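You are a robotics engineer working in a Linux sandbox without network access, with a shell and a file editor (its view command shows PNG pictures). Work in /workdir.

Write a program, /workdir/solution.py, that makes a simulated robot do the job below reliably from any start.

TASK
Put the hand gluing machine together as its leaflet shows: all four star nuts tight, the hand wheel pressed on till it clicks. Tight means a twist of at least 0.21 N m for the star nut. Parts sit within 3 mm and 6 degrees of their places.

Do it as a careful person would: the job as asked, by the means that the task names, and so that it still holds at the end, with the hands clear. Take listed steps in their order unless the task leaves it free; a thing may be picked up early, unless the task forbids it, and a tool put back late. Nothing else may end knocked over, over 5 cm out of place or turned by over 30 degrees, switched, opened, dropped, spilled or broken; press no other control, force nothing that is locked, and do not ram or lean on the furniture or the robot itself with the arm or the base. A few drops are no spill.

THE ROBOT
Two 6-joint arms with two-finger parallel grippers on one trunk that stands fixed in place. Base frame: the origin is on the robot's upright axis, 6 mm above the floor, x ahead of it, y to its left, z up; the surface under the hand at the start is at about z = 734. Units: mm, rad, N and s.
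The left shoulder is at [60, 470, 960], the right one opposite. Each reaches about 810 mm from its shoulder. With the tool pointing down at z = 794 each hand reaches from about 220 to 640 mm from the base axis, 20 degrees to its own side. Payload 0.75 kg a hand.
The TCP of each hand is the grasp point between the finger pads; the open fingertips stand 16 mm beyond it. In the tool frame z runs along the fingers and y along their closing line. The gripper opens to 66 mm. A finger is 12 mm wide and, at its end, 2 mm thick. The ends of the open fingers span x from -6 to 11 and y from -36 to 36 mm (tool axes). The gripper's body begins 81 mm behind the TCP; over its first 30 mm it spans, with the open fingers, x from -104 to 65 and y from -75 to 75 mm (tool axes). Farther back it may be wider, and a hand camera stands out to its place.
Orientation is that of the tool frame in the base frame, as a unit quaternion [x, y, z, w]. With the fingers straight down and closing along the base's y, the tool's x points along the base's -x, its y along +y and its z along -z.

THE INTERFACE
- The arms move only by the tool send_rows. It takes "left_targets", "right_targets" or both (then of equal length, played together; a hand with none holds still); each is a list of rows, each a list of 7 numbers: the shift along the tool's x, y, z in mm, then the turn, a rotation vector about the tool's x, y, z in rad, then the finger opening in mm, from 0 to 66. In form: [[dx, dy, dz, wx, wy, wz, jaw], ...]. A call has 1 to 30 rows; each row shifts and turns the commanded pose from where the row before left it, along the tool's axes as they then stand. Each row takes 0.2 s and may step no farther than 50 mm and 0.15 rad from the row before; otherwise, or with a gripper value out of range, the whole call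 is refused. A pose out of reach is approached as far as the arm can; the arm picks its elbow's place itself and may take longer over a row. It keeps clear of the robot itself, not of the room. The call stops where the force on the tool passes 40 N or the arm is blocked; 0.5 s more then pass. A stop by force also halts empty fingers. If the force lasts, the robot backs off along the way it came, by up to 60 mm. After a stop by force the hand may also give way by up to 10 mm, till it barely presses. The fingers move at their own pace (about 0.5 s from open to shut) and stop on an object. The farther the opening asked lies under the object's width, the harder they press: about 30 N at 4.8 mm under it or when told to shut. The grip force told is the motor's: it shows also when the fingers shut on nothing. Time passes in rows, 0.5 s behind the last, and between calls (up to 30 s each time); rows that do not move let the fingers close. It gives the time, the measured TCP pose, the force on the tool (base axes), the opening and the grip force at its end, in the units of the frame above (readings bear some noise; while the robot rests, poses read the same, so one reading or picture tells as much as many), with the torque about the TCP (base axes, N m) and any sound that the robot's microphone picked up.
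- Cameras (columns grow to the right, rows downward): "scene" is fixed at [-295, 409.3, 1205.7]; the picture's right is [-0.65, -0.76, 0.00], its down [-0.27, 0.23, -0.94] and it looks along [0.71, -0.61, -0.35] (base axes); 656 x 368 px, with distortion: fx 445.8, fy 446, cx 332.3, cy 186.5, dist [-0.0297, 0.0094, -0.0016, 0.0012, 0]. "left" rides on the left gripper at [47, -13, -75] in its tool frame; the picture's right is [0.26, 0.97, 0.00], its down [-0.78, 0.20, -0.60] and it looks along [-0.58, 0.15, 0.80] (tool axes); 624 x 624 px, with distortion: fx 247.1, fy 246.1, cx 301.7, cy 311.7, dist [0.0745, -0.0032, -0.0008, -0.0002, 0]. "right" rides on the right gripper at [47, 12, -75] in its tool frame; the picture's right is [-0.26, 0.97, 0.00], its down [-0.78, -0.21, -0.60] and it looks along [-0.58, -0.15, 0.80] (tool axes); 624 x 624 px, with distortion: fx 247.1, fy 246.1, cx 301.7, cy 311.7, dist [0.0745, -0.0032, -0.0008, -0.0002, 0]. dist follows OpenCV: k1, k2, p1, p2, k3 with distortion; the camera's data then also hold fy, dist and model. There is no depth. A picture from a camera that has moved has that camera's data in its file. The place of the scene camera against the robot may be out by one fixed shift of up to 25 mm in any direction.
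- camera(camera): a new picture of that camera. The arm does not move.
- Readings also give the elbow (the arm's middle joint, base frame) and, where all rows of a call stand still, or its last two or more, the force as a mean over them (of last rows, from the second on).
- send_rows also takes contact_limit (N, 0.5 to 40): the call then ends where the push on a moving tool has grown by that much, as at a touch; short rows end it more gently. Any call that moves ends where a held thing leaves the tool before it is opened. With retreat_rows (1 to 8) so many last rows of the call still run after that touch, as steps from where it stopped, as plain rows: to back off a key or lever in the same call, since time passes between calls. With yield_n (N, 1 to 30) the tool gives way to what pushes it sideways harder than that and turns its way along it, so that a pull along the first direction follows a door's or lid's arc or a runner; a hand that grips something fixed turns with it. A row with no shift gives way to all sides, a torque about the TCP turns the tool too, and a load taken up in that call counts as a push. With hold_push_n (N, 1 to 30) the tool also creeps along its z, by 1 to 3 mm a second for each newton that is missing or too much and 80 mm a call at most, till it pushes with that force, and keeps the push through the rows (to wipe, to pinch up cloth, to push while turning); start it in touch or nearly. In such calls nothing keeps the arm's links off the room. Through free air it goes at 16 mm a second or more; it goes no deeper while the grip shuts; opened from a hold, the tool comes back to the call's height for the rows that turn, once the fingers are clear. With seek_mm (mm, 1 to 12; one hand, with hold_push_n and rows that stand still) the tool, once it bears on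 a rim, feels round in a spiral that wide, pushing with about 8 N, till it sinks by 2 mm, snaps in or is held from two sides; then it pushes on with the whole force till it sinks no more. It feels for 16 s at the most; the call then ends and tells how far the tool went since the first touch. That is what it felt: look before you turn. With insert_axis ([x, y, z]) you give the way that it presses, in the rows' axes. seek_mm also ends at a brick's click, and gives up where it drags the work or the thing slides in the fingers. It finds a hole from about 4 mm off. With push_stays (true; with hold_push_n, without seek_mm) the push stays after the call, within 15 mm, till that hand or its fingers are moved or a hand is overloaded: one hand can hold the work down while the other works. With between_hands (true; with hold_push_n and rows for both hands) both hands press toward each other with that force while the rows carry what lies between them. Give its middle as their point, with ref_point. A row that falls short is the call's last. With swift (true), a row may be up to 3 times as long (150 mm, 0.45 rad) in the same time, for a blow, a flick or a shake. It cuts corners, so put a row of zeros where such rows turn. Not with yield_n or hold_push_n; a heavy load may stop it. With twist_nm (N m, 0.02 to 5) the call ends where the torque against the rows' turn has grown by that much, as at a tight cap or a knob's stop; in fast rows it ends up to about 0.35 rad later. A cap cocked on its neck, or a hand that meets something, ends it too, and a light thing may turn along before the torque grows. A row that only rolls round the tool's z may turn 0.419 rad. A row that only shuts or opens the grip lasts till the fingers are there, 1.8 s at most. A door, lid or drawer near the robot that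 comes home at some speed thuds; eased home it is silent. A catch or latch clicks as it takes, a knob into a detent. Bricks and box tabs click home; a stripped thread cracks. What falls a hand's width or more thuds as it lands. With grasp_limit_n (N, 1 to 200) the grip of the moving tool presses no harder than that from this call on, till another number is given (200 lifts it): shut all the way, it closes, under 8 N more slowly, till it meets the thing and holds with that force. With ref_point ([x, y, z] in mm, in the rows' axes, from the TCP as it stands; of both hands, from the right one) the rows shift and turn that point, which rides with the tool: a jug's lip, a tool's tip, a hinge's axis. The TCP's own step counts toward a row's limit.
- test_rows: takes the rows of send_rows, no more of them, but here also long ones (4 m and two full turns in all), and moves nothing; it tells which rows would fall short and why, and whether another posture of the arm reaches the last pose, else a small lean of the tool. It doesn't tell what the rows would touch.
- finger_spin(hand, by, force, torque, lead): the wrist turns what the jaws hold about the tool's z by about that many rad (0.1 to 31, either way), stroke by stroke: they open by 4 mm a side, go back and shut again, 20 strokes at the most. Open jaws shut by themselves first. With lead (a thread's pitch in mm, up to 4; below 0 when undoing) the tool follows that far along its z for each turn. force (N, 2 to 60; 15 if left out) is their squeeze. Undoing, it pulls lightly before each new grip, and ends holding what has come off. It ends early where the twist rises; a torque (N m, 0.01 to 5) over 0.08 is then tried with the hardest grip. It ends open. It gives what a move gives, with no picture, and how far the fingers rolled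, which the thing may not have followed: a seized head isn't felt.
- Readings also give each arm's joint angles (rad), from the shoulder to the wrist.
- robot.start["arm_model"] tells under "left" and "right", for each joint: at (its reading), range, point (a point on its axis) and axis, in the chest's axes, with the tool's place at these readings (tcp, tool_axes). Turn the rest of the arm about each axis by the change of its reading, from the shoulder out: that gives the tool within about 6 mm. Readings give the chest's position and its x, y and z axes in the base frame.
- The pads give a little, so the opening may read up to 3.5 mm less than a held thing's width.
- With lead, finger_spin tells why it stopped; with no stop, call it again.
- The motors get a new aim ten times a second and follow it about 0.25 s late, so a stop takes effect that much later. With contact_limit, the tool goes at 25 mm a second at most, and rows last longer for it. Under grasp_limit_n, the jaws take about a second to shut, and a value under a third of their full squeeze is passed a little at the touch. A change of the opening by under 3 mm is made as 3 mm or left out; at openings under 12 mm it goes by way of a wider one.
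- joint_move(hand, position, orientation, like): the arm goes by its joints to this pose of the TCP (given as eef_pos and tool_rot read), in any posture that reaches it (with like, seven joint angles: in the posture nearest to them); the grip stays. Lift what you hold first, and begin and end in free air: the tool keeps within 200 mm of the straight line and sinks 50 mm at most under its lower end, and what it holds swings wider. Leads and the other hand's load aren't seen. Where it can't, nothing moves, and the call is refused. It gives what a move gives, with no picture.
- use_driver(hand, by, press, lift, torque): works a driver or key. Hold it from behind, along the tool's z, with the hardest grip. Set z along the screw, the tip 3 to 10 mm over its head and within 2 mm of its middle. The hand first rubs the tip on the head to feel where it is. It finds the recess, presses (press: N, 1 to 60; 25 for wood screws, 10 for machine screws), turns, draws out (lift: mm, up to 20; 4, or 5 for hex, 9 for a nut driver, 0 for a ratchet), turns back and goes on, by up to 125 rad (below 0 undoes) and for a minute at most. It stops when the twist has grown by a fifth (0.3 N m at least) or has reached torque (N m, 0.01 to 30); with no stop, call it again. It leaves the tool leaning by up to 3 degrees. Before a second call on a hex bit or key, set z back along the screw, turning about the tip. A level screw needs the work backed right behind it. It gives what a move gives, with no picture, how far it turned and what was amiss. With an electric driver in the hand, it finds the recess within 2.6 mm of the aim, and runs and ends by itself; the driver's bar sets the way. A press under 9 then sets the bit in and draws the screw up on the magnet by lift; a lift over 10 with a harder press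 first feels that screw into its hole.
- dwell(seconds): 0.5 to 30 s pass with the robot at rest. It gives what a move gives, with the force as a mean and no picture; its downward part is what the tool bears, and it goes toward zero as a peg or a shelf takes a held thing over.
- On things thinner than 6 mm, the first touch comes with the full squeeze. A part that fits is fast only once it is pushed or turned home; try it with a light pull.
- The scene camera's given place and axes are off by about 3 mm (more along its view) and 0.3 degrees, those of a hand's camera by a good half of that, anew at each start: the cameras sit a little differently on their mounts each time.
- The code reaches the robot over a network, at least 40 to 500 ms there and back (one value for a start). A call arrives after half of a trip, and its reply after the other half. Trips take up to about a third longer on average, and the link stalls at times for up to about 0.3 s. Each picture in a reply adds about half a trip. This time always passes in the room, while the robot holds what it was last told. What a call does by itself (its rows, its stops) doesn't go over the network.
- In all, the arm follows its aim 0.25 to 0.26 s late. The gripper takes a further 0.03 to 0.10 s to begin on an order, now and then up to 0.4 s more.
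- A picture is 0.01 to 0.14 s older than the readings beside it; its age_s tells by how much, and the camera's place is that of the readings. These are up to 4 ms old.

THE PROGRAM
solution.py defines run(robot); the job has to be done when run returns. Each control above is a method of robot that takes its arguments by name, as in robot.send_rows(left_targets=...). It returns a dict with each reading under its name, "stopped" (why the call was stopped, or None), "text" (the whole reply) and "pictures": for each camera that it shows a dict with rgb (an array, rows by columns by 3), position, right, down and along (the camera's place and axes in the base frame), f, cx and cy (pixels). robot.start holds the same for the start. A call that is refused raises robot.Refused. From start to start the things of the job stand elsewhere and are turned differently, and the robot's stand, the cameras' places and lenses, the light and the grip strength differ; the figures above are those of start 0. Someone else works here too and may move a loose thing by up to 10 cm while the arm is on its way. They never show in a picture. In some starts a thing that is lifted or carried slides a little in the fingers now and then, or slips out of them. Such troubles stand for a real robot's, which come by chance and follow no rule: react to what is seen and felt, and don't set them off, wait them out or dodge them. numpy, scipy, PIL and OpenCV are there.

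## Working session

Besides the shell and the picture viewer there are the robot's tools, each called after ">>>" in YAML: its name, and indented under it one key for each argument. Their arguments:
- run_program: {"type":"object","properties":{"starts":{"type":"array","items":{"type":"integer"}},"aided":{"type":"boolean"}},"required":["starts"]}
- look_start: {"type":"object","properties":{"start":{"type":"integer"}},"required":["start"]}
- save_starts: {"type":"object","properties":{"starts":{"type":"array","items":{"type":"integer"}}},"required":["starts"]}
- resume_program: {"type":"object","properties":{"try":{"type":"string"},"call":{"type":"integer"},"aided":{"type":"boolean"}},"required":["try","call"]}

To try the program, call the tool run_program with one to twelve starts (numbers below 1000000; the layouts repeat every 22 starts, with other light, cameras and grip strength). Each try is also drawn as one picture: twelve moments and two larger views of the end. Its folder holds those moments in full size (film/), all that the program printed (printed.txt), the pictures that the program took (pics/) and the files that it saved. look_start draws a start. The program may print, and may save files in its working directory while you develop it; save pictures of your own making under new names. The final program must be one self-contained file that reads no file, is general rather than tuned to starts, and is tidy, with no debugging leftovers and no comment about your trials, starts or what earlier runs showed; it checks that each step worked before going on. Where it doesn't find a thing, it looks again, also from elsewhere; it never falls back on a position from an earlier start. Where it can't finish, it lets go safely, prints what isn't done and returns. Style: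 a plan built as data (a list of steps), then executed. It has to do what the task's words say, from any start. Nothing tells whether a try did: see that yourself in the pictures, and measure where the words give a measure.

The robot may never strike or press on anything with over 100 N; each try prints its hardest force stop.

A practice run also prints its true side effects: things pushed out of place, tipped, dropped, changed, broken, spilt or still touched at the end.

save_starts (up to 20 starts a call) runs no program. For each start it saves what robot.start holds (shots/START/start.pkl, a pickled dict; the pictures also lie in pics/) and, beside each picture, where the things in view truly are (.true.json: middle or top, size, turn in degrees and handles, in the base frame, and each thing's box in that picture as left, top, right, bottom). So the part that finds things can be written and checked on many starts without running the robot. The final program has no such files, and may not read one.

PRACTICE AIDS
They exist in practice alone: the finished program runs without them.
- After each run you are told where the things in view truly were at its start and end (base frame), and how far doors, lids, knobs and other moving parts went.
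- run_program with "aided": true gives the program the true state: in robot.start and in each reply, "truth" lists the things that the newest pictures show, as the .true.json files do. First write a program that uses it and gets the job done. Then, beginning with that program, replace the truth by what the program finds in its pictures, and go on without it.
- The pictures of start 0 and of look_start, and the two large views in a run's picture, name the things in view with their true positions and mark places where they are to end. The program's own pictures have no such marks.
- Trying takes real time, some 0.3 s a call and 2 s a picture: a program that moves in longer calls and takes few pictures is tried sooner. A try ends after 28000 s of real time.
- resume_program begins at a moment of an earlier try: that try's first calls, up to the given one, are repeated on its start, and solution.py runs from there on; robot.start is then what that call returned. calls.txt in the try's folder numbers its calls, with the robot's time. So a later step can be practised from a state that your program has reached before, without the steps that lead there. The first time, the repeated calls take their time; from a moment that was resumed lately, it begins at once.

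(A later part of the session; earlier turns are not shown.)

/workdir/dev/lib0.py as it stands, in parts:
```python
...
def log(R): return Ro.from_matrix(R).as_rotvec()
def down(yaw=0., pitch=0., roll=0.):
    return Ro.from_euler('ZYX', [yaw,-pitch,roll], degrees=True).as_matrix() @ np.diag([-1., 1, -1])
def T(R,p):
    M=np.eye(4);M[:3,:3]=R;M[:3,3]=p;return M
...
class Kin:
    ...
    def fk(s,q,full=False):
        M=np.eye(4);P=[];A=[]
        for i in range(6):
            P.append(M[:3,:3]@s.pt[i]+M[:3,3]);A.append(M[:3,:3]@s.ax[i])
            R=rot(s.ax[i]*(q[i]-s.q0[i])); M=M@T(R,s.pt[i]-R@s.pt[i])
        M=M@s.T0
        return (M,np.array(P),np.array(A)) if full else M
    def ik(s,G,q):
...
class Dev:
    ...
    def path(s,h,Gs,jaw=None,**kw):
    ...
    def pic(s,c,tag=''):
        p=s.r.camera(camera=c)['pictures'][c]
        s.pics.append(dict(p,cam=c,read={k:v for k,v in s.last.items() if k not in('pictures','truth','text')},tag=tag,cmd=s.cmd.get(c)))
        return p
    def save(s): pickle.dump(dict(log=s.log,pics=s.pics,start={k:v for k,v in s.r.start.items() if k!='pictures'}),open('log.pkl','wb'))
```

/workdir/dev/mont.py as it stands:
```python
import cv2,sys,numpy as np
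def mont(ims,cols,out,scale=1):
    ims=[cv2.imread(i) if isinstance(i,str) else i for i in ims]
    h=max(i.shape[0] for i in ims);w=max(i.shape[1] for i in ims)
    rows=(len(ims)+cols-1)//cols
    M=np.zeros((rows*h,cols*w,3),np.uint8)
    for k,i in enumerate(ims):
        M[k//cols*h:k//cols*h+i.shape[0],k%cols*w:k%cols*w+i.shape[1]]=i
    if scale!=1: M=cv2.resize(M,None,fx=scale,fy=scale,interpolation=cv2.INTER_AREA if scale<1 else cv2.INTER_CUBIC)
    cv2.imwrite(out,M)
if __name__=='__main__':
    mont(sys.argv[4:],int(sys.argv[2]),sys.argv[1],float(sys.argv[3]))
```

```bash
cd /workdir; cat > dev/cam.py <<'E'
import numpy as np, cv2
from lib0 import *
def KD(p): return np.array([[p['f'],0,p['cx']],[0,p['fy'],p['cy']],[0,0,1.]]),np.array(p['dist'],float)
def camT(p):
    R=np.c_[p['right'],p['down'],p['along']]; return T(Ro.from_matrix(R).as_matrix(),p['position'])
def proj(p,C,X):
    Y=(np.asarray(X,float)-C[:3,3])@C[:3,:3]; z=np.maximum(Y[...,2],1e-3); x=Y[...,0]/z;y=Y[...,1]/z
    k1,k2,p1,p2,_=p['dist'];r=np.minimum(x*x+y*y,6);g=1+k1*r+k2*r*r
    return np.stack([p['f']*(x*g+2*p1*x*y+p2*(r+2*x*x))+p['cx'],p['fy']*(y*g+p1*(r+2*y*y)+2*p2*x*y)+p['cy']],-1)
def norm(p,uv):
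    K,D=KD(p); return cv2.undistortPointsIter(np.asarray(uv,float).reshape(-1,1,2),K,D,None,None,(3,30,1e-9)).reshape(-1,2)
def rays(p,C,uv):
    n=norm(p,uv); d=np.c_[n,np.ones(len(n))]@C[:3,:3].T; return d/np.linalg.norm(d,axis=1)[:,None]
def onz(p,C,uv,z):
    d=rays(p,C,uv); return C[:3,3]+d*((z-C[2,3])/d[:,2])[:,None]
def tri(O,D):
    A=np.eye(3)-D[:,:,None]*D[:,None,:]
    return np.linalg.solve(A.sum(0)+1e-9*np.eye(3),np.einsum('nij,nj->i',A,O))
E
python3 - <<'E'
import sys; sys.path.insert(0,'dev')
from cam import *
for s in list(range(24))+[44]:
    st=pickle.load(open(f'shots/{s}/start.pkl','rb'))
    o=[]
    for c in('left','right'):
        g=cv2.cvtColor(st['pictures'][c]['rgb'],cv2.COLOR_RGB2GRAY).astype('f4')
        gx=np.hypot(cv2.Sobel(g,-1,1,0,ksize=1),cv2.Sobel(g,-1,0,1,ksize=1)); b=cv2.GaussianBlur(g,(0,0),1.5); gb=np.hypot(cv2.Sobel(b,-1,1,0,ksize=1),cv2.Sobel(b,-1,0,1,ksize=1))
        o+=[np.percentile(gx,99.8)/np.percentile(gb,99.8),np.median(abs(g-cv2.GaussianBlur(g,(0,0),1))),st['pictures'][c]['f']]
    p=st['pictures']['scene'];im=p['rgb'].astype('f4')
    m=((im[...,1]>1.45*im[...,0])&(im[...,1]>1.2*im[...,2])&(im[...,1]>35)).astype('u1')
    n,l,stt,ce=cv2.connectedComponentsWithStats(cv2.morphologyEx(m,cv2.MORPH_CLOSE,np.ones((5,5))));k=1+stt[1:,4].argmax()
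    print(s,np.array(o),onz(p,camT(p),ce[k],790)[0].round(0), (np.linalg.inv(T(Ro.from_quat(st['right_tool_rot']).as_matrix(),st['right_eef_pos']))@camT(st['pictures']['right']))[:3,2:].T.ravel())
E
```

```text
0 [  2.53   0.81 247.1    1.9    0.9  247.1 ] [ 379. -184.  790.] [ -0.58  -0.15   0.8   46.15  12.85 -74.47]
1 [  1.92   0.8  247.1    2.17   1.09 247.1 ] [503.  10. 790.] [ -0.58  -0.15   0.8   46.17  12.74 -74.72]
2 [  2.09   0.71 247.1    2.66   0.53 247.1 ] [ 441. -245.  790.] [ -0.58  -0.15   0.8   46.15  12.7  -74.53]
3 [  1.59   0.97 247.1    2.05   1.07 247.1 ] [ 452. -163.  790.] [ -0.58  -0.15   0.8   46.17  12.95 -74.47]
4 [  2.22   0.73 247.1    1.96   0.6  247.1 ] [ 467. -222.  790.] [ -0.58  -0.15   0.8   46.17  12.7  -74.42]
5 [  2.18   0.79 247.1    1.77   0.58 247.1 ] [ 432. -207.  790.] [ -0.58  -0.15   0.8   45.97  12.69 -74.74]
6 [  2.58   0.94 247.1    2.1    0.72 247.1 ] [ 423. -164.  790.] [ -0.58  -0.15   0.8   46.1   13.1  -74.6 ]
7 [  1.64   1.   247.1    2.18   1.4  247.1 ] [ 388. -217.  790.] [ -0.58  -0.15   0.8   46.1   13.05 -75.05]
8 [  1.8    0.81 247.1    1.61   1.01 247.1 ] [ 422. -224.  790.] [ -0.58  -0.15   0.8   45.95  13.05 -74.66]
9 [  2.14   0.58 247.1    2.02   0.93 247.1 ] [ 424. -187.  790.] [ -0.58  -0.16   0.8   46.    12.94 -74.5 ]
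10 [  2.06   0.6  247.1    2.15   0.88 247.1 ] [ 420. -374.  790.] [ -0.58  -0.15   0.8   46.37  13.14 -74.96]
11 [  2.41   0.57 247.1    2.08   0.62 247.1 ] [ 390. -258.  790.] [ -0.58  -0.15   0.8   46.19  12.7  -74.36]
12 [  1.66   1.1  247.1    2.04   1.29 247.1 ] [445. -99. 790.] [ -0.58  -0.15   0.8   46.22  12.96 -74.56]
13 [  1.95   1.33 247.1    1.57   0.52 247.1 ] [504. -79. 790.] [ -0.58  -0.15   0.8   46.6   13.   -74.84]
14 [  1.97   0.68 247.1    2.5    0.67 247.1 ] [ 438. -287.  790.] [ -0.58  -0.15   0.8   46.1   12.9  -74.64]
15 [  2.62   1.42 247.1    1.9    0.96 247.1 ] [ 476. -217.  790.] [ -0.58  -0.15   0.8   46.    13.1  -74.62]
16 [  1.82   1.04 247.1    2.24   0.66 247.1 ] [ 463. -290.  790.] [ -0.58  -0.15   0.8   46.07  12.9  -74.44]
17 [  2.27   1.37 247.1    2.45   1.01 247.1 ] [ 401. -238.  790.] [ -0.58  -0.15   0.8   46.    12.8  -74.44]
18 [  1.95   0.47 247.1    1.56   0.6  247.1 ] [ 347. -315.  790.] [ -0.58  -0.15   0.8   46.09  12.94 -74.64]
19 [  2.66   0.66 247.1    2.09   0.98 247.1 ] [ 400. -120.  790.] [ -0.58  -0.15   0.8   46.45  13.1  -74.55]
20 [  2.3    1.26 247.1    2.3    0.9  247.1 ] [ 426. -267.  790.] [ -0.58  -0.15   0.8   46.03  13.06 -74.71]
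21 [  1.67   0.54 247.1    1.87   0.68 247.1 ] [ 512. -309.  790.] [ -0.58  -0.15   0.8   45.95  12.65 -74.8 ]
22 [  2.21   0.59 247.1    1.93   0.86 247.1 ] [ 406. -251.  790.] [ -0.58  -0.15   0.8   46.32  13.19 -74.95]
23 [  1.58   1.4  247.1    2.8    1.35 247.1 ] [499. -65. 790.] [ -0.58  -0.15   0.8   46.05  12.9  -74.76]
44 [  2.1    0.77 247.1    2.06   0.58 247.1 ] [ 419. -207.  790.] [ -0.58  -0.15   0.8   46.22  12.74 -74.57]
```

```bash
cd /workdir; cat >> dev/lib0.py <<'E'
CAM={'left':np.array([47,-13,-75.]),'right':np.array([47,12,-75.])}
def box_pts(lo,hi,n=4):
    return np.stack(np.meshgrid(*[np.linspace(a,b,n) for a,b in zip(lo,hi)]),-1).reshape(-1,3)
HAND=np.r_[box_pts([-8,-40,-30],[12,40,16]),box_pts([-25,-75,-81],[25,75,-40]),box_pts([-104,-25,-135],[65,25,-75],6),box_pts([-35,-75,-130],[30,75,-81]),box_pts([-45,-35,-230],[30,35,-130])]
def view(h,target,dist,yaw,pitch,roll=0,off=13):
    R=down(yaw,pitch,roll); d=R@np.array([-np.sin(np.radians(off)),0,np.cos(np.radians(off))])
    return T(R,np.array(target)-d*dist-R@CAM[h])
def clear(G,boxes):
    P=HAND@G[:3,:3].T+G[:3,3]
    return min(np.linalg.norm(np.maximum(np.maximum(np.array(lo)-P,P-np.array(hi)),0),axis=1).min() for lo,hi in boxes)
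def jgo(s,h,q,jaw=None):
    k=s.kin[h];q0,_=k.ik(s.cmd[h],s.q(h))
    n=int(abs(q-q0).max()/.1)+1
    while True:
        Gs=[k.fk(q0+(q-q0)*i/n) for i in range(n+1)]
        if all(np.linalg.norm(log(a[:3,:3].T@b[:3,:3]))<.14 and np.linalg.norm(a[:3,3]-b[:3,3])<35 for a,b in zip(Gs,Gs[1:])):break
        n+=1
    return s.path(h,Gs[1:]+Gs[-1:],jaw)
Dev.jgo=jgo
def solve(s,h,G):
    k=s.kin[h]; sg=1 if h=='right' else -1
    a=np.arctan2(G[1,3]-k.pt[0,1],G[0,3]-k.pt[0,0]); best=None
    for r in (-2,0,2):
        q,e=k.ik(G,[sg*a,.4,1.4,0,1.3,r])
        if e<.5 and abs(q[3])<1.5 and q[4]>.25 and q[2]>.3 and abs(q[5])<2.95: return q
Dev.solve=solve
def visit(s,h,G,boxes,zsafe=980,jaw=None):
    q=s.solve(h,G)
    if q is None or clear(G,boxes)<25: return False
    k=s.kin[h];q0,_=k.ik(s.cmd[h],s.q(h))
    def ok(a,b): return all(clear(k.fk(a+(b-a)*t),boxes)>20 for t in np.linspace(0,1,20))
    for l in (0,.1,.2,.3,.45,.6):
        d=np.array([0,l,0,0,0,0]); W=[q0,q0-d,q-d,q] if l else [q0,q]
        if all(ok(a,b) for a,b in zip(W,W[1:])):
            for w in W[1:]: s.jgo(h,w,jaw)
            return True
    return False
Dev.visit=visit
E
cat > solution.py <<'E'
import sys; sys.path.insert(0,'/workdir/dev')
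from lib0 import *
def run(robot):
    d=Dev(robot);h='right'
    boxes=[([0,-900,0],[900,900,790]),([350,-360,0],[530,-130,915]),([650,-400,0],[900,200,1050]),([-200,-600,0],[170,600,880])]
    d.jgo('left',np.array([0.2,0,1.4,0,1.6,0.2]))
    for yaw in (0,45,90,135,180,-135,-90,-45):
        for pitch in (-15,15,35):
          for dist in (330,):
            if d.visit(h,view(h,[440,-245,780],dist,yaw,pitch),boxes): d.pic(h,f'frame {yaw} {pitch}')
    for x,y in [(300,-50),(450,-50),(550,-100),(600,-250),(550,-420),(500,-560),(350,-450),(280,-260)]:
        for yaw in (0,70,-70):
            if d.visit(h,view(h,[x,y,750],310,yaw,15),boxes): d.pic(h,f'tab {x} {y} {yaw}')
    print(len(d.pics))
    d.save()
E
```

```text
(no output)
```

>>> run_program:
  starts: [2]

```text
start 2: the program ran to its end; ended at 164 s after 82 calls; force stops 0; side effects: none; picture: runs/006_start2/film.png
truly, at the start (base frame, mm): small glue trough middle [271.0, -253.0, 756.0], turned -100.0 degrees; steel glue roller middle [486.0, -395.0, 765.0], turned 94.0 degrees; rubber top roller middle [478.0, -467.0, 765.0], turned 94.0 degrees; bearing block middle [437.0, -115.0, 758.0], turned -88.0 degrees; bearing block middle [574.0, -135.0, 758.0], turned -112.0 degrees; pressure pad middle [358.0, 95.0, 752.0], turned 119.0 degrees; rubber spring middle [485.0, -86.0, 746.0], turned 158.0 degrees; bridge bar middle [541.0, 2.0, 743.0], turned 117.0 degrees; bearing block middle [557.0, -83.0, 758.0], turned -81.0 degrees; bearing block middle [444.0, -5.0, 758.0], turned -75.0 degrees; pressure pad middle [373.0, -118.0, 752.0], turned 156.0 degrees; rubber spring middle [578.0, -313.0, 746.0], turned -14.0 degrees; bridge bar middle [548.0, 123.0, 743.0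], turned 134.0 degrees; feed plate middle [303.0, -3.0, 759.0], turned -1.0 degrees; stripper comb middle [505.0, -591.0, 759.0], turned -6.0 degrees; star nut middle [523.0, -277.0, 747.0], turned 55.0 degrees
truly, at the end (base frame, mm): small glue trough middle [271.0, -253.0, 756.0], turned -100.0 degrees; steel glue roller middle [486.0, -395.0, 765.0], turned 94.0 degrees; rubber top roller middle [478.0, -467.0, 765.0], turned 94.0 degrees; bearing block middle [437.0, -115.0, 758.0], turned -88.0 degrees; bearing block middle [574.0, -135.0, 758.0], turned -112.0 degrees; pressure pad middle [358.0, 95.0, 752.0], turned 119.0 degrees; rubber spring middle [485.0, -86.0, 746.0], turned 158.0 degrees; bridge bar middle [541.0, 2.0, 743.0], turned 117.0 degrees; bearing block middle [557.0, -83.0, 758.0], turned -81.0 degrees; bearing block middle [444.0, -5.0, 758.0], turned -75.0 degrees; pressure pad middle [373.0, -118.0, 752.0], turned 156.0 degrees; rubber spring middle [578.0, -313.0, 746.0], turned -14.0 degrees; bridge bar middle [548.0, 123.0, 743.0], turned 134.0 degrees; feed plate middle [303.0, -3.0, 759.0], turned -1.0 degrees; stripper comb middle [505.0, -591.0, 759.0], turned -6.0 degrees; star nut middle [523.0, -277.0, 747.0], turned 55.0 degrees
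41
```

```bash
cd /workdir; cat > dev/sheet.py <<'E'
import sys,pickle,cv2,glob
from mont import mont
def load(run): return pickle.load(open(glob.glob(f'/workdir/runs/{int(run):03d}_*')[0]+'/log.pkl','rb'))
def lab(p,i):
    im=p['rgb'][...,::-1].copy(); cv2.putText(im,f"{i} {p['tag']}",(150,610),0,.8,(0,0,255),2); return im
if __name__=='__main__':
    L=load(sys.argv[1]); idx=eval(sys.argv[4]) if len(sys.argv)>4 else range(len(L['pics']))
    mont([lab(L['pics'][i],i) for i in idx if i<len(L['pics'])],int(sys.argv[2]),'/tmp/m.png',float(sys.argv[3]))
E
python3 dev/sheet.py 6 5 .6 'range(3,23)'
```

```text
(no output)
```

View /tmp/m.png

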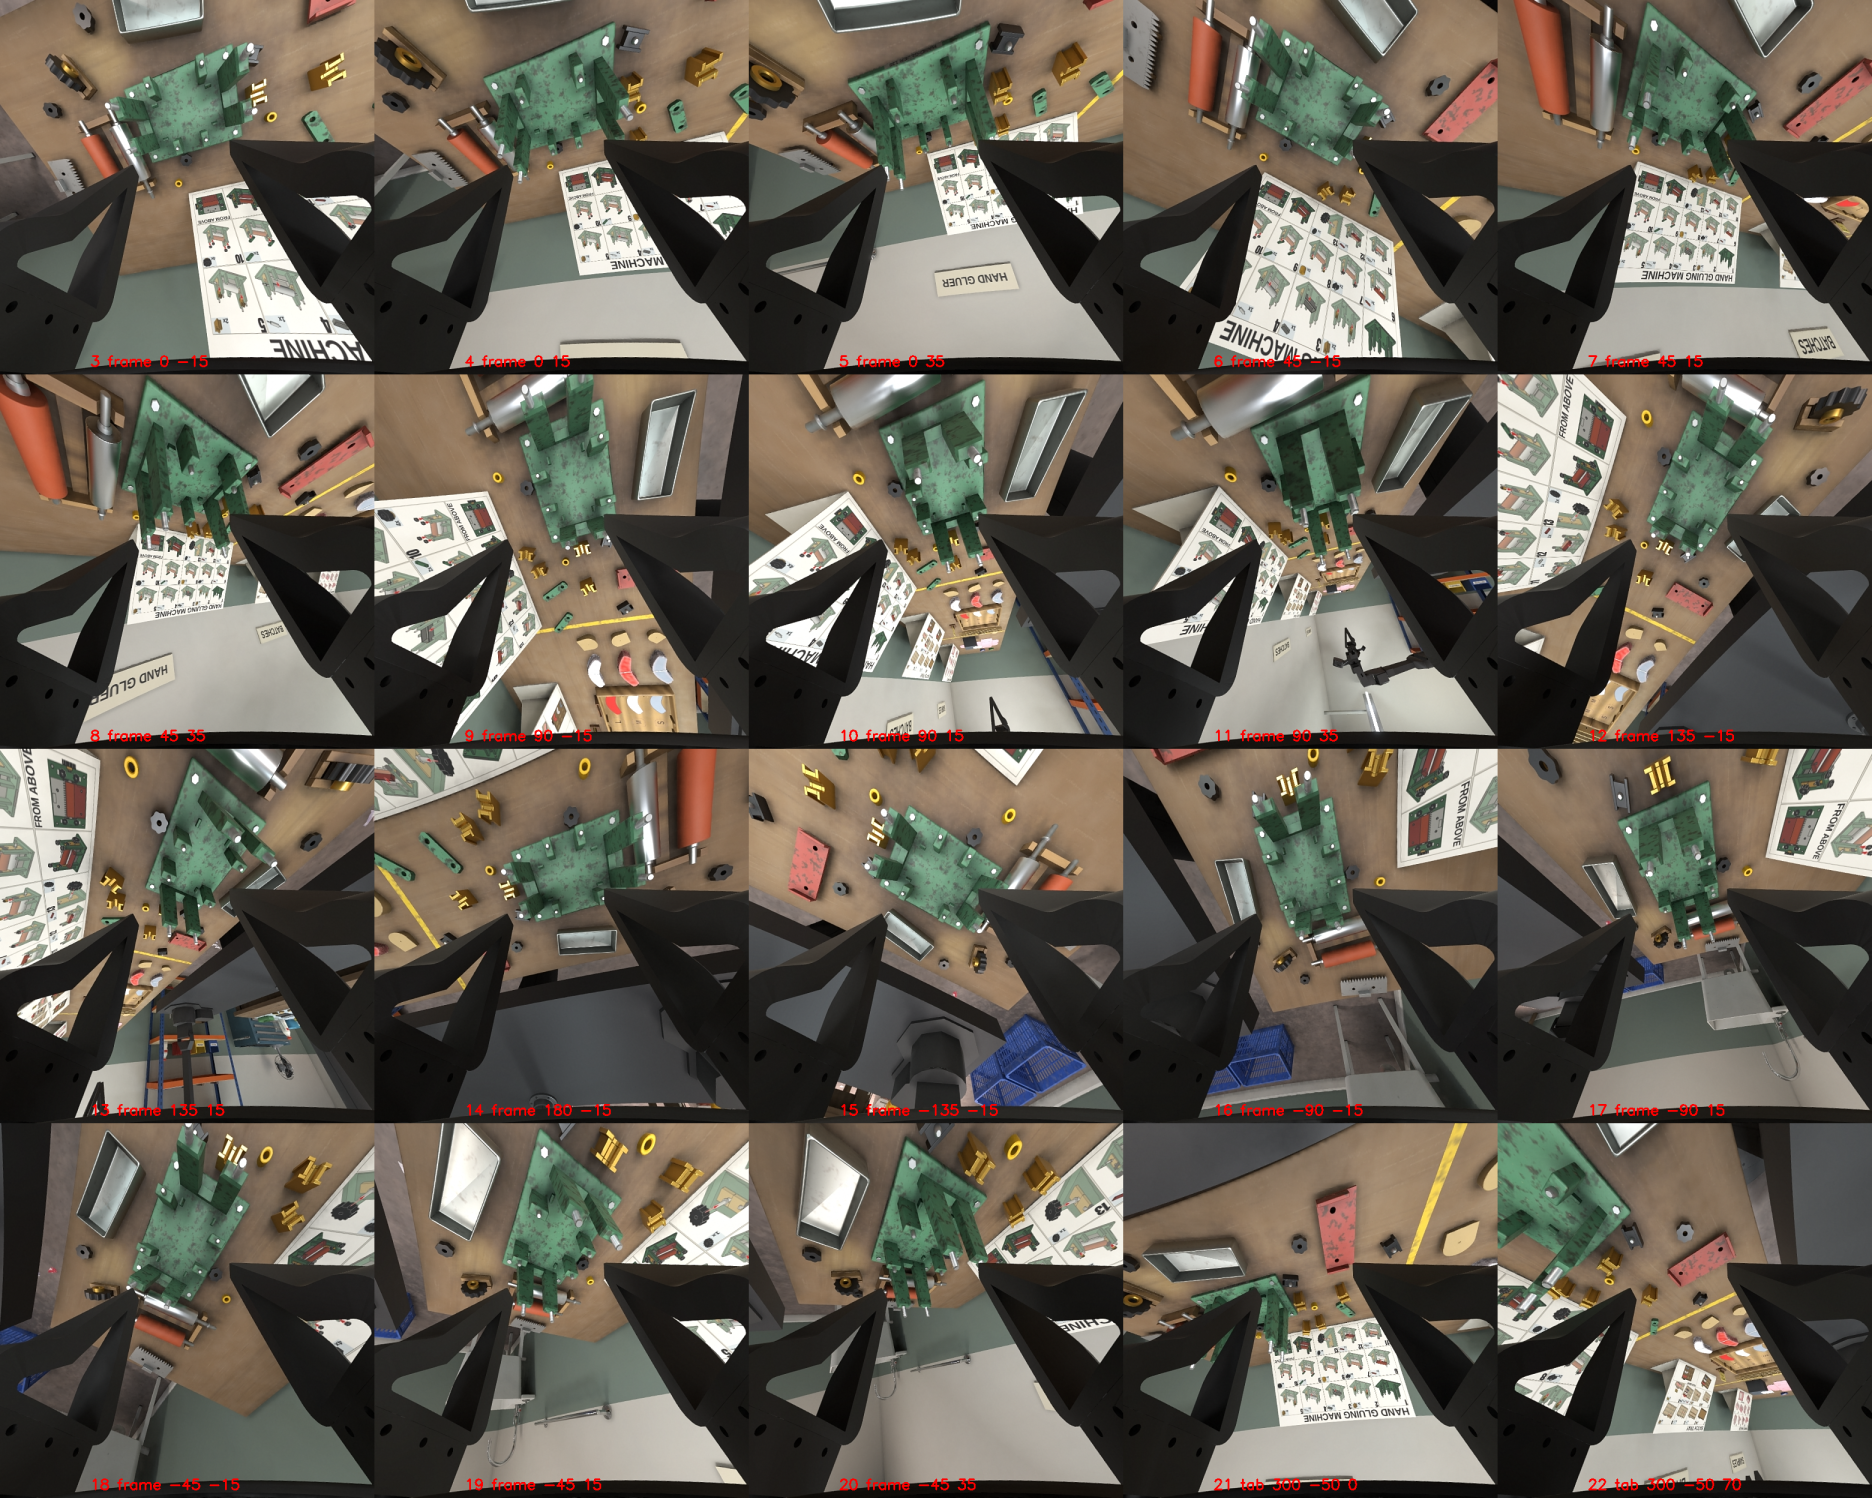

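```bash
cd /workdir; cat > dev/sfm.py <<'E'
import sys
from cam import *
from sheet import load
import scipy.sparse as sp, scipy.sparse.linalg as spl
def fmask(pics):
    g=np.percentile([cv2.cvtColor(p['rgb'],cv2.COLOR_RGB2GRAY) for p in pics],85,axis=0)
    return cv2.dilate((g<62).astype('u1'),np.ones((13,13)))==0
def feats(p,mask,zt):
    g=cv2.cvtColor(p['rgb'],cv2.COLOR_RGB2GRAY); C=camT(p)
    sift=cv2.SIFT_create(1500,contrastThreshold=.012,enable_precise_upscale=True)
    k,d=sift.detectAndCompute(g,mask.astype('u1')); uv=np.array([a.pt for a in k])
    s=.8;X,Y=np.meshgrid(np.arange(200,800,s),np.arange(-650,250,s),indexing='ij')
    W=np.stack([X,Y,X*0+zt],-1);m=proj(p,C,W).astype('f4'); m[((W-C[:3,3])@C[:3,2])<30]=-9
    o=cv2.remap(g,m,None,cv2.INTER_CUBIC);om=cv2.erode(cv2.remap(mask.astype('u1'),m,None,0),np.ones((9,9)))
    k2,d2=sift.detectAndCompute(o,om)
    if len(k2):
        a=np.array([a.pt for a in k2]); uv2=proj(p,C,np.c_[200+a[:,1]*s,-650+a[:,0]*s,np.full(len(a),zt)])
        uv=np.r_[uv,uv2];d=np.r_[d,d2]
    d=np.sqrt(d/d.sum(1,keepdims=True))
    return uv,d,np.arange(len(uv))>=len(k)
def tracks(pics,F):
    N=[norm(p,f[0]) for p,f in zip(pics,F)]; Rr=[rays(p,camT(p),f[0]) for p,f in zip(pics,F)]
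    par={}
    def find(a):
        while par.setdefault(a,a)!=a: par[a]=par[par[a]];a=par[a]
        return a
    for i in range(len(pics)):
        for j in range(i):
            S=F[i][1]@F[j][1].T; S[F[i][2][:,None]!=F[j][2][None]]=0
            b=S.argmax(1);ar=np.arange(len(b));s1=S[ar,b];mut=S.argmax(0)[b]==ar;S[ar,b]=0;s2=S.max(1)
            a=np.where(mut&((1-s1)<.55*(1-s2)))[0];b=b[a]
            t=pics[i]['position']-pics[j]['position'];bl=np.linalg.norm(t)
            if bl>60:
                n=np.cross(t,Rr[i][a]);n/=np.linalg.norm(n,axis=1)[:,None];ok=abs((n*Rr[j][b]).sum(1))<.2;a=a[ok];b=b[ok]
            if len(a)<20: continue
            E,inl=cv2.findEssentialMat(N[i][a],N[j][b],np.eye(3),cv2.USAC_DEFAULT,.999,1/247)
            if inl is None or inl.sum()<18 or inl.mean()<.4: continue
            for x,y in zip(a[inl[:,0]>0],b[inl[:,0]>0]): par[find((i,x))]=find((j,y))
    tr={}
    for a in list(par): tr.setdefault(find(a),[]).append(a)
    tr=[t for t in tr.values() if len(t)>=3 and len(set(i for i,_ in t))>=len(t)*.8]
    ci=np.array([i for t in tr for i,_ in t]);pi=np.array([k for k,t in enumerate(tr) for _ in t]);ob=np.array([N[i][x] for t in tr for i,x in t])
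    return ci,pi,ob
def skew(v):
    S=np.zeros(v.shape[:-1]+(3,3));S[...,0,1]=-v[...,2];S[...,0,2]=v[...,1];S[...,1,2]=-v[...,0];return S-np.swapaxes(S,-1,-2)
def ba(C0,ci,pi,ob,zt,C=None,X=None,sig=(8,.06)):
    n=len(C0);m=pi.max()+1;C=np.array(C0 if C is None else C)
    first=X is None
    if X is None:
        D=np.einsum('nij,nj->ni',C[ci,:3,:3],np.c_[ob,np.ones(len(ob))]);D/=np.linalg.norm(D,axis=1)[:,None]
        r=np.clip((zt-C[ci,2,3])/np.minimum(D[:,2],-.01),100,550);P=C[ci,:3,3]+D*r[:,None]
        X=np.array([np.bincount(pi,P[:,k])/np.bincount(pi) for k in range(3)]).T
    for it,c in enumerate(([40,30,20,15,10,8,5,4,3,2,2,1.5,1,1] if first else [2,1])+[.6]*8):
        R=C[ci,:3,:3];V=X[pi]-C[ci,:3,3];Y=np.einsum('nji,nj->ni',R,V);z=np.maximum(Y[:,2],20)
        r=(Y[:,:2]/z[:,None]-ob)*247;e=np.linalg.norm(r,axis=1);w=1/np.sqrt(1+(e/c)**2)*(Y[:,2]>20)*(e<c*6)
        P=np.zeros((len(z),2,3));P[:,0,0]=P[:,1,1]=1/z;P[:,:,2]=-Y[:,:2]/z[:,None]**2;P*=247*w[:,None,None]
        JX=P@np.swapaxes(R,1,2);JC=np.concatenate([-JX,JX@skew(V)],2);r=r*w[:,None]
        rows=np.arange(2*len(z)).reshape(-1,2,1)
        A=sp.csr_matrix((JC.ravel(),(np.broadcast_to(rows,JC.shape).ravel(),np.broadcast_to(ci[:,None,None]*6+np.arange(6),JC.shape).ravel())),shape=(2*len(z),6*n))
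        B=sp.csr_matrix((JX.ravel(),(np.broadcast_to(rows,JX.shape).ravel(),np.broadcast_to(pi[:,None,None]*3+np.arange(3),JX.shape).ravel())),shape=(2*len(z),3*m))
        H=np.zeros((m,3,3));np.add.at(H,pi,np.swapaxes(JX,1,2)@JX);Hi=np.linalg.inv(H+np.eye(3)*(c/60)**2)
        Hi=sp.bsr_matrix((Hi,np.arange(m),np.arange(m+1))).tocsr()
        pw=np.tile(np.repeat(1/np.array(sig)**2,3),n)*max(c/3,.3)**2;pr=np.concatenate([np.r_[a[:3,3]-b[:3,3],log(a[:3,:3]@b[:3,:3].T)] for a,b in zip(C,C0)])
        W=A.T@B;WH=W@Hi;gb=B.T@r.ravel()
        dc=-np.linalg.solve((A.T@A-WH@W.T).toarray()+np.diag(pw),A.T@r.ravel()+pw*pr-WH@gb)
        X=X-(Hi@(gb+W.T@dc)).reshape(-1,3)
        for k,d in enumerate(dc.reshape(-1,6)): C[k,:3,3]+=d[:3];C[k,:3,:3]=rot(d[3:])@C[k,:3,:3]
    print('obs',len(e),'med',np.median(e),'inl',(e<1.5).mean(),'percam',np.bincount(ci,e<1.5,n).astype(int))
    return C,X,e
if __name__=='__main__':
    zt=float(sys.argv[2]);pics=[]
    for r in sys.argv[3:]:
        for i,p in enumerate(load(r)['pics']):
            if p['cam']!='scene' and p['tag']!='start' and not p['tag'].startswith('x'): pics.append(dict(p,id=(int(r),i)))
    M={c:fmask([p for p in pics if p['cam']==c][:40]) for c in set(p['cam'] for p in pics)}
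    F=[feats(p,M[p['cam']],zt) for p in pics]
    ci,pi,ob=tracks(pics,F);C0=[camT(p) for p in pics]
    C,X,e=ba(C0,ci,pi,ob,zt)
    pickle.dump(dict(ids=[p['id'] for p in pics],C=C,X=X,e=e,ci=ci,pi=pi,ob=ob,C0=C0),open(f'/workdir/dev/{sys.argv[1]}.pkl','wb'))
E
cd dev; time python3 sfm.py s2 748 6; python3 - <<'E'
from sfm import *
S=pickle.load(open('s2.pkl','rb'));L=load(6)
for (r,i),a,b in zip(S['ids'],S['C'],S['C0']): print(i,L['pics'][i]['tag'],(a[:3,3]-b[:3,3]).round(1),np.degrees(log(a[:3,:3]@b[:3,:3].T)).round(1))
E
```

```text
obs 19025 med 0.19983167036716737 inl 0.9156373193166886 percam [827 630 505 828 632 516 837 540 328 866 384 691 719 781 458 694 518 417 427 332 166 485 525 539 667 562 140 221 172  33 112  61 219 293 101 414 442 338]
3 frame 0 -15 [-1.2  0.8 -8.1] [-1.3 -0.2 -1.7]
4 frame 0 15 [ 2.4 -0.  -1.7] [ 0.3 -0.3 -0.9]
5 frame 0 35 [2.  0.5 2.7] [1.5 0.1 0. ]
6 frame 45 -15 [-2.   0.5 -7. ] [-0.9 -0.4 -1.6]
7 frame 45 15 [ 2.   0.8 -2. ] [-0.5  0.4 -1. ]
8 frame 45 35 [1.8 0.  0.7] [-0.5  1.1 -0.7]
9 frame 90 -15 [-1.2 -0.2 -5.6] [-0.5 -0.5 -1.4]
10 frame 90 15 [-0.6  1.7 -3.8] [-1.3  0.7 -1.2]
11 frame 90 35 [-1.8  2.1 -3.4] [-1.6  1.9 -0.8]
12 frame 135 -15 [-0.3 -0.2 -3.9] [-0.2 -0.4 -1.1]
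13 frame 135 15 [-2.7  1.4 -6.6] [-1.7  0.6 -1.5]
14 frame 180 -15 [-0.1 -0.1 -3.1] [-0.3 -0.2 -1.1]
15 frame -135 -15 [ 0.7 -0.3 -4. ] [-0.7  0.1 -1.2]
16 frame -90 -15 [ 0.8 -0.2 -6.1] [-1.1  0.3 -1.4]
17 frame -90 15 [-1.3 -2.6 -5.7] [-0.5 -0.9 -1.3]
18 frame -45 -15 [-0.5  0.8 -7.9] [-1.5  0.1 -1.5]
19 frame -45 15 [ 0.3 -1.9 -2.9] [ 0.2 -0.8 -0.9]
20 frame -45 35 [-0.5 -2.5 -0.5] [ 1.1 -1.  -0.2]
21 tab 300 -50 0 [ 2.6 -5.8  2.6] [ 1.2 -0.  -0.7]
22 tab 300 -50 70 [ 2.2 -4.2  0.6] [ 0.3  0.5 -0.9]
23 tab 300 -50 -70 [ 0.  -8.9 -0.6] [ 0.5 -0.8 -1.4]
24 tab 450 -50 0 [-1.8 -5.5 -0.9] [ 0.7 -0.2 -0.9]
25 tab 450 -50 70 [-2.7 -3.6 -2.9] [-0.3  0.4 -1.1]
26 tab 550 -100 0 [-3.5 -3.4 -3.6] [ 0.3 -0.2 -1. ]
27 tab 550 -100 70 [-5.2 -1.8 -5.3] [-0.5  0.5 -1.3]
28 tab 600 -250 0 [-4.2  0.4 -4. ] [-0.2 -0.2 -0.9]
29 tab 550 -420 0 [-2.6  4.6 -2.8] [-0.8 -0.2 -0.9]
30 tab 550 -420 70 [-3.4  6.4 -3.1] [-1.5  1.1 -1.2]
31 tab 550 -420 -70 [-3.5  2.9 -4.3] [-0.8 -0.8 -0.8]
32 tab 500 -560 0 [0.4 9.1 1.1] [-1.5  0.7 -1. ]
33 tab 500 -560 70 [-1.7  9.1 -0.6] [-1.7  1.7 -1.2]
34 tab 500 -560 -70 [ 3.2  7.6 -1. ] [-1.3  0.  -1.4]
35 tab 350 -450 0 [5.7 2.8 2.7] [-0.8  0.2 -0.9]
36 tab 350 -450 70 [2.7 4.7 1.9] [-1.6  1.5 -1. ]
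37 tab 350 -450 -70 [ 4.   3.3 -0.1] [-0.6 -0.7 -0.6]
38 tab 280 -260 0 [ 5.8 -0.   3.6] [ 1.  -0.1 -0.6]
39 tab 280 -260 70 [5.2 0.5 2. ] [-0.7  0.6 -1. ]
40 tab 280 -260 -70 [ 3.6 -1.8  0.5] [ 0.3 -0.8 -0.8]
real	0m24.037s
user	0m37.157s
sys	0m2.701s
```

```bash
cd /workdir/dev; cat > kfit.py <<'E'
from sfm import *
from scipy.optimize import least_squares
def tau(k,q):
    M,P,A=k.fk(q,True)
    ms=[(1,.79,P[1]+.69*(P[2]-P[1])),(2,.32,P[2]+.35*(P[4]-P[2])),(3,.41,P[2]+.84*(P[4]-P[2])),(4,.115,P[4]+.23*(M[:3,3]-P[4])),(5,.59,M[:3,:3]@[-27,0,-90]+M[:3,3])]
    return np.array([sum(m*9.81e-3*np.cross(c-P[j],[0,0,-1])@A[j] for l,m,c in ms if l>=j) for j in range(6)])
if __name__=='__main__':
    S=pickle.load(open(sys.argv[1]+'.pkl','rb'));Ls={r:load(r) for r,i in S['ids']};h=sys.argv[2]
    k=Kin(list(Ls.values())[0]['start'],h); cnt=np.bincount(S['ci'],S['e']<1.5)
    sel=[n for n,(r,i) in enumerate(S['ids']) if Ls[r]['pics'][i]['cam']==h and cnt[n]>150]
    P=[Ls[S['ids'][n][0]]['pics'][S['ids'][n][1]] for n in sel];C=S['C'][sel]
    Q=np.array([p['read'][h+'_joint angles'] for p in P])[:,J];TA=np.array([tau(k,q) for q in Q])
    E=np.array([np.linalg.inv(k.fk(q))@camT(p) for q,p in zip(Q,P)]);print(E.mean(0).round(4).tolist(),E.std(0)[:3,3]);E=E.mean(0)
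    for mode in range(4):
        def f(x):
            o=[]
            for q,t,c in zip(Q,TA,C):
                M=k.fk(q+x[7:13]+x[19:25]*t*(mode&1)+x[25:31]*np.tanh(t/.02)*(mode>>1))@T(rot(x[16:19]),x[13:16])@E
                p=rot(x[3:6])@(c[:3,3]-[440,-245,740])*(1+x[6])+[440,-245,740]+x[:3]
                o.append(np.r_[p-M[:3,3],200*log(rot(x[3:6])@c[:3,:3]@M[:3,:3].T)])
            return np.r_[np.ravel(o),x[7:13]*10,x[13:16]*.3,x[16:19]*150,x[19:]*.1]
        r=least_squares(f,np.zeros(31),x_scale='jac');x=r.x;res=r.fun[:6*len(Q)].reshape(-1,6)
        print(mode,'rms',res.std(0),'sim',x[:3],x[3:7]*1e3,'\n off',x[7:13]*1e3,'cam',x[13:16],x[16:19]*1e3,'\n compl',x[19:25]*1e3,'lash',x[25:]*1e3)
    print(TA.min(0),TA.max(0))
    C=S['C'].copy();R=rot(x[3:6]);o=np.array([440,-245,740]);C[:,:3,:3]=R@C[:,:3,:3];C[:,:3,3]=(C[:,:3,3]-o)@R.T*(1+x[6])+o+x[:3]
    S['C']=C;S['X']=(S['X']-o)@R.T*(1+x[6])+o+x[:3];pickle.dump(S,open(sys.argv[1]+'.pkl','wb'))
E
python3 kfit.py s2 right
```

```text
[[-0.2561, -0.7759, -0.5766, 46.1701], [0.9666, -0.2056, -0.1527, 12.9094], [-0.0001, -0.5965, 0.8026, -74.574], [0.0, 0.0, 0.0, 1.0]] [0.24 0.25 0.23]
0 rms [0.28 0.22 0.32 0.16 0.17 0.2 ] sim [12.26  1.26 -0.61] [  5.94 -24.67 -10.51  32.34] 
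 off [  0.    -0.22  -5.61 -20.61 -12.82  34.46] cam [ 1.41 -0.4  -3.46] [-3.88 -1.53  0.16] 
 compl [0. 0. 0. 0. 0. 0.] lash [0. 0. 0. 0. 0. 0.]
1 rms [0.27 0.22 0.29 0.16 0.18 0.2 ] sim [12.33  1.22 -0.21] [  6.01 -25.04 -10.55  32.31] 
 off [ -0.    -0.96   2.31 -20.77 -12.39  34.51] cam [ 1.42 -0.4  -3.53] [-3.88 -1.49  0.16] 
 compl [-0.    0.04 -2.43  0.12  1.1  99.38] lash [0. 0. 0. 0. 0. 0.]
2 rms [0.27 0.22 0.31 0.16 0.18 0.2 ] sim [12.24  1.24 -0.63] [  5.92 -24.61 -10.53  32.35] 
 off [ -0.01  -0.    -0.   -20.62 -12.82  34.48] cam [ 1.41 -0.4  -3.49] [-3.9  -1.49  0.16] 
 compl [ 0.  0.  0. -0.  0.  0.] lash [-0.   -0.2  -5.55  0.06 -0.21  1.17]
3 rms [0.27 0.22 0.29 0.16 0.18 0.2 ] sim [12.32  1.22 -0.25] [  5.98 -25.   -10.55  32.33] 
 off [ -0.01  -0.     0.   -20.78 -12.41  34.51] cam [ 1.41 -0.41 -3.53] [-3.86 -1.58  0.16] 
 compl [-0.    0.04 -2.4   1.5   1.39 43.1 ] lash [-0.   -0.92  2.25 -0.33 -0.01  1.12]
[ 0.    1.15  3.02 -0.49 -0.24 -0.  ] [0.   8.49 3.65 0.46 0.32 0.  ]
```

```bash
cd /workdir/dev; sed -i 's/E=E.mean(0)$/E=E.mean(0);E[:3,:3]=Ro.from_matrix(E[:3,:3]).as_matrix();Q=np.array([.75*k.ik(camT(p)@np.linalg.inv(E),q)[0]+.25*q for p,q in zip(P,Q)])/' kfit.py; python3 kfit.py s2 right; python3 - <<'E'
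from sfm import *
S=pickle.load(open('s2.pkl','rb'));L=load(6)
n=np.bincount(S['pi'],S['e']<.7);X=S['X'][n>=6];print(len(X))
rng=np.random.default_rng(0)
for k in range(5):
    best=None
    for t in range(3000):
        a,b,c=X[rng.choice(len(X),3,replace=False)];nn=np.cross(b-a,c-a);nn/=np.linalg.norm(nn)+1e-9
        m=abs((X-a)@nn)<.8
        if np.linalg.norm(nn)>.9 and(best is None or m.sum()>best.sum()):best=m
    P=X[best];u,s,v=np.linalg.svd(P-P.mean(0));print(best.sum(),P.mean(0),v[2].round(4).tolist(),P.min(0),P.max(0));X=X[~best]
E
```

```text
[[-0.2561, -0.7759, -0.5766, 46.1701], [0.9666, -0.2056, -0.1527, 12.9094], [-0.0001, -0.5965, 0.8026, -74.574], [0.0, 0.0, 0.0, 1.0]] [0.24 0.25 0.23]
0 rms [0.23 0.14 0.23 0.12 0.12 0.11] sim [ 0.14  0.03 -0.07] [ 0.13  0.27 -0.34 -0.16] 
 off [ -0.    -0.76  -5.93 -20.92 -12.81  34.87] cam [ 1.36 -0.41 -3.37] [-3.86 -1.36  0.16] 
 compl [0. 0. 0. 0. 0. 0.] lash [0. 0. 0. 0. 0. 0.]
1 rms [0.22 0.14 0.2  0.11 0.12 0.11] sim [ 0.2  -0.01  0.35] [ 0.19 -0.11 -0.39 -0.2 ] 
 off [ -0.    -1.69   2.28 -21.08 -12.35  34.92] cam [ 1.37 -0.42 -3.43] [-3.84 -1.34  0.16] 
 compl [-0.    0.06 -2.51 -0.03  1.67  3.5 ] lash [0. 0. 0. 0. 0. 0.]
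2 rms [0.22 0.14 0.23 0.11 0.12 0.11] sim [ 0.08  0.   -0.22] [ 0.03  0.45 -0.35 -0.12] 
 off [ -0.    -0.    -0.   -20.93 -12.91  34.89] cam [ 1.36 -0.41 -3.35] [-3.88 -1.37  0.16] 
 compl [-0. -0. -0. -0.  0. -0.] lash [-0.   -0.61 -5.76  0.18 -0.15 -0.64]
3 rms [0.22 0.14 0.2  0.11 0.12 0.11] sim [ 0.19 -0.    0.36] [ 0.2  -0.11 -0.39 -0.21] 
 off [ -0.    -0.     0.   -21.07 -12.36  34.92] cam [ 1.38 -0.42 -3.43] [-3.84 -1.32  0.16] 
 compl [  0.     0.06  -2.53  -0.63   1.98 -48.66] lash [ 0.   -1.7   2.35  0.16 -0.08  1.09]
[ 0.    1.15  3.02 -0.49 -0.24 -0.  ] [0.   8.49 3.65 0.46 0.32 0.  ]
871
300 [ 668.04 -164.11  823.31] [0.8665, -0.0146, -0.4989] [ 622.99 -299.55  749.51] [ 770.95  100.13 1000.23]
296 [ 422.71 -257.39  753.07] [-0.0047, -0.0009, 1.0] [ 354.16 -362.08  751.81] [632.82 -68.51 754.21]
35 [ 493.11 -227.24  753.46] [0.0008, -0.0088, -1.0] [ 282.05 -604.5   750.7 ] [579.64 130.48 757.26]
40 [ 679.27 -154.03  841.61] [-0.8716, 0.0156, 0.49] [ 631.87 -291.47  756.48] [765.48 104.53 995.08]
31 [ 488.96 -250.03  776.8 ] [0.0024, 0.0355, -0.9994] [ 384.66 -605.68  763.44] [636.53 -78.52 782.85]
```

```bash
cd /workdir/dev; cat > ortho.py <<'E'
from sfm import *
from mont import mont
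def views(name):
    S=pickle.load(open(f'/workdir/dev/{name}.pkl','rb'));Ls={r:load(r) for r in set(r for r,i in S['ids'])}
    return [dict(Ls[r]['pics'][i],C=c,id=(r,i)) for (r,i),c in zip(S['ids'],S['C'])]
def plane(p,o,a,b,ra,rb,s,grid=10):
    A,B=np.meshgrid(np.arange(ra[0],ra[1],s),np.arange(rb[1],rb[0],-s));W=np.array(o)+A[...,None]*np.array(a)+B[...,None]*np.array(b)
    im=cv2.remap(p['rgb'][...,::-1],proj(p,p['C'],W).astype('f4'),None,cv2.INTER_CUBIC)
    if grid:
        ov=im.copy()
        for v in range(-1000,1000,grid):
            x=int(round((v-ra[0])/s));y=int(round((rb[1]-v)/s))
            cv2.line(ov,(x,0),(x,9999),(255,255,255));cv2.line(ov,(0,y),(9999,y),(255,255,255))
        im=cv2.addWeighted(im,.85,ov,.15,0)
        for v in range(-1000,1000,grid*2):
            cv2.putText(im,str(v),(int((v-ra[0])/s)-8,12),0,.4,(0,255,255));cv2.putText(im,str(v),(0,int((rb[1]-v)/s)+4),0,.4,(0,255,255))
    return im
def lookat(p,X,half,n=480,gamma=1):
    C=p['C'];d=np.array(X)-C[:3,3];d/=np.linalg.norm(d);a=np.cross(d,[0,0,1.]);a/=np.linalg.norm(a);b=np.cross(a,d)
    im=plane(p,X,a,b,(-half,half),(-half,half),2*half/n,0)
    im=(255*(im/255)**gamma).astype('u1')
    cv2.putText(im,str(p['id']),(0,14),0,.5,(0,255,255));return im
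E
python3 - <<'E'
from ortho import *
V=views('s2')
mont([plane(V[i-3],[0,0,753],[1,0,0],[0,1,0],(320,560),(-400,-120),.3) for i in (3,14)],2,'/tmp/m.png')
E
```

```text
(no output)
```

View /tmp/m.png

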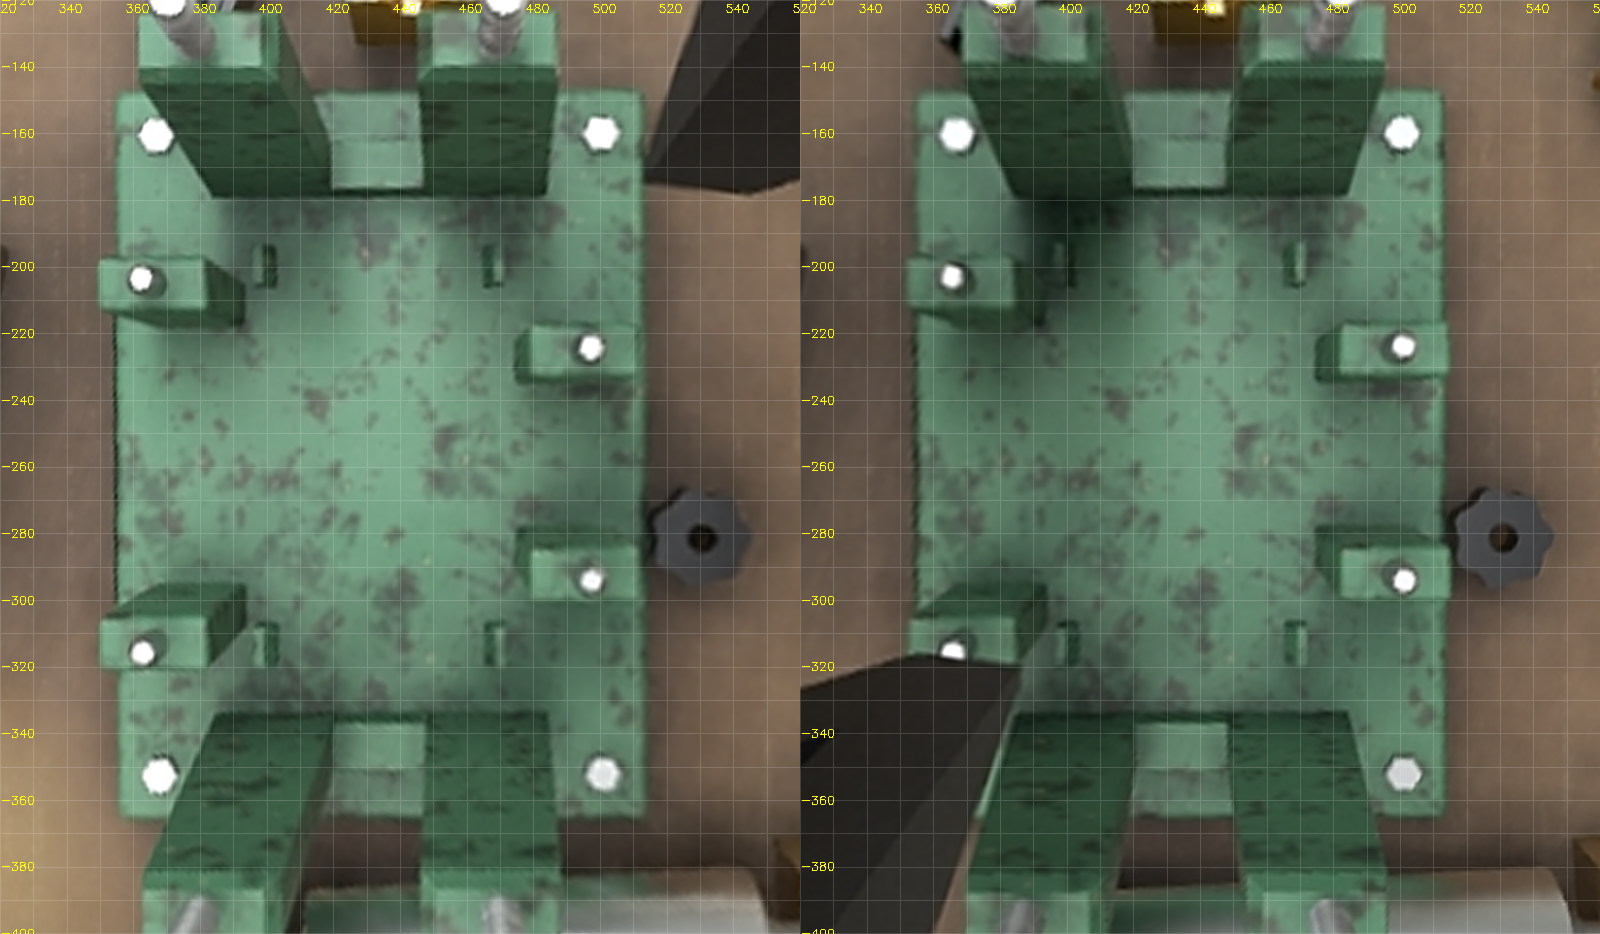

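```bash
cd /workdir/dev; python3 - <<'E'
from ortho import *
V=views('s2')
mont([plane(V[11-3],[433.5,-256-92,0],[1,0,0],[0,0,1],(-100,100),(730,930),.33),plane(V[5-3],[433.5-48,-256,0],[0,-1,0],[0,0,1],(-130,130),(730,930),.33)],2,'/tmp/m.png')
E
```

```text
(no output)
```

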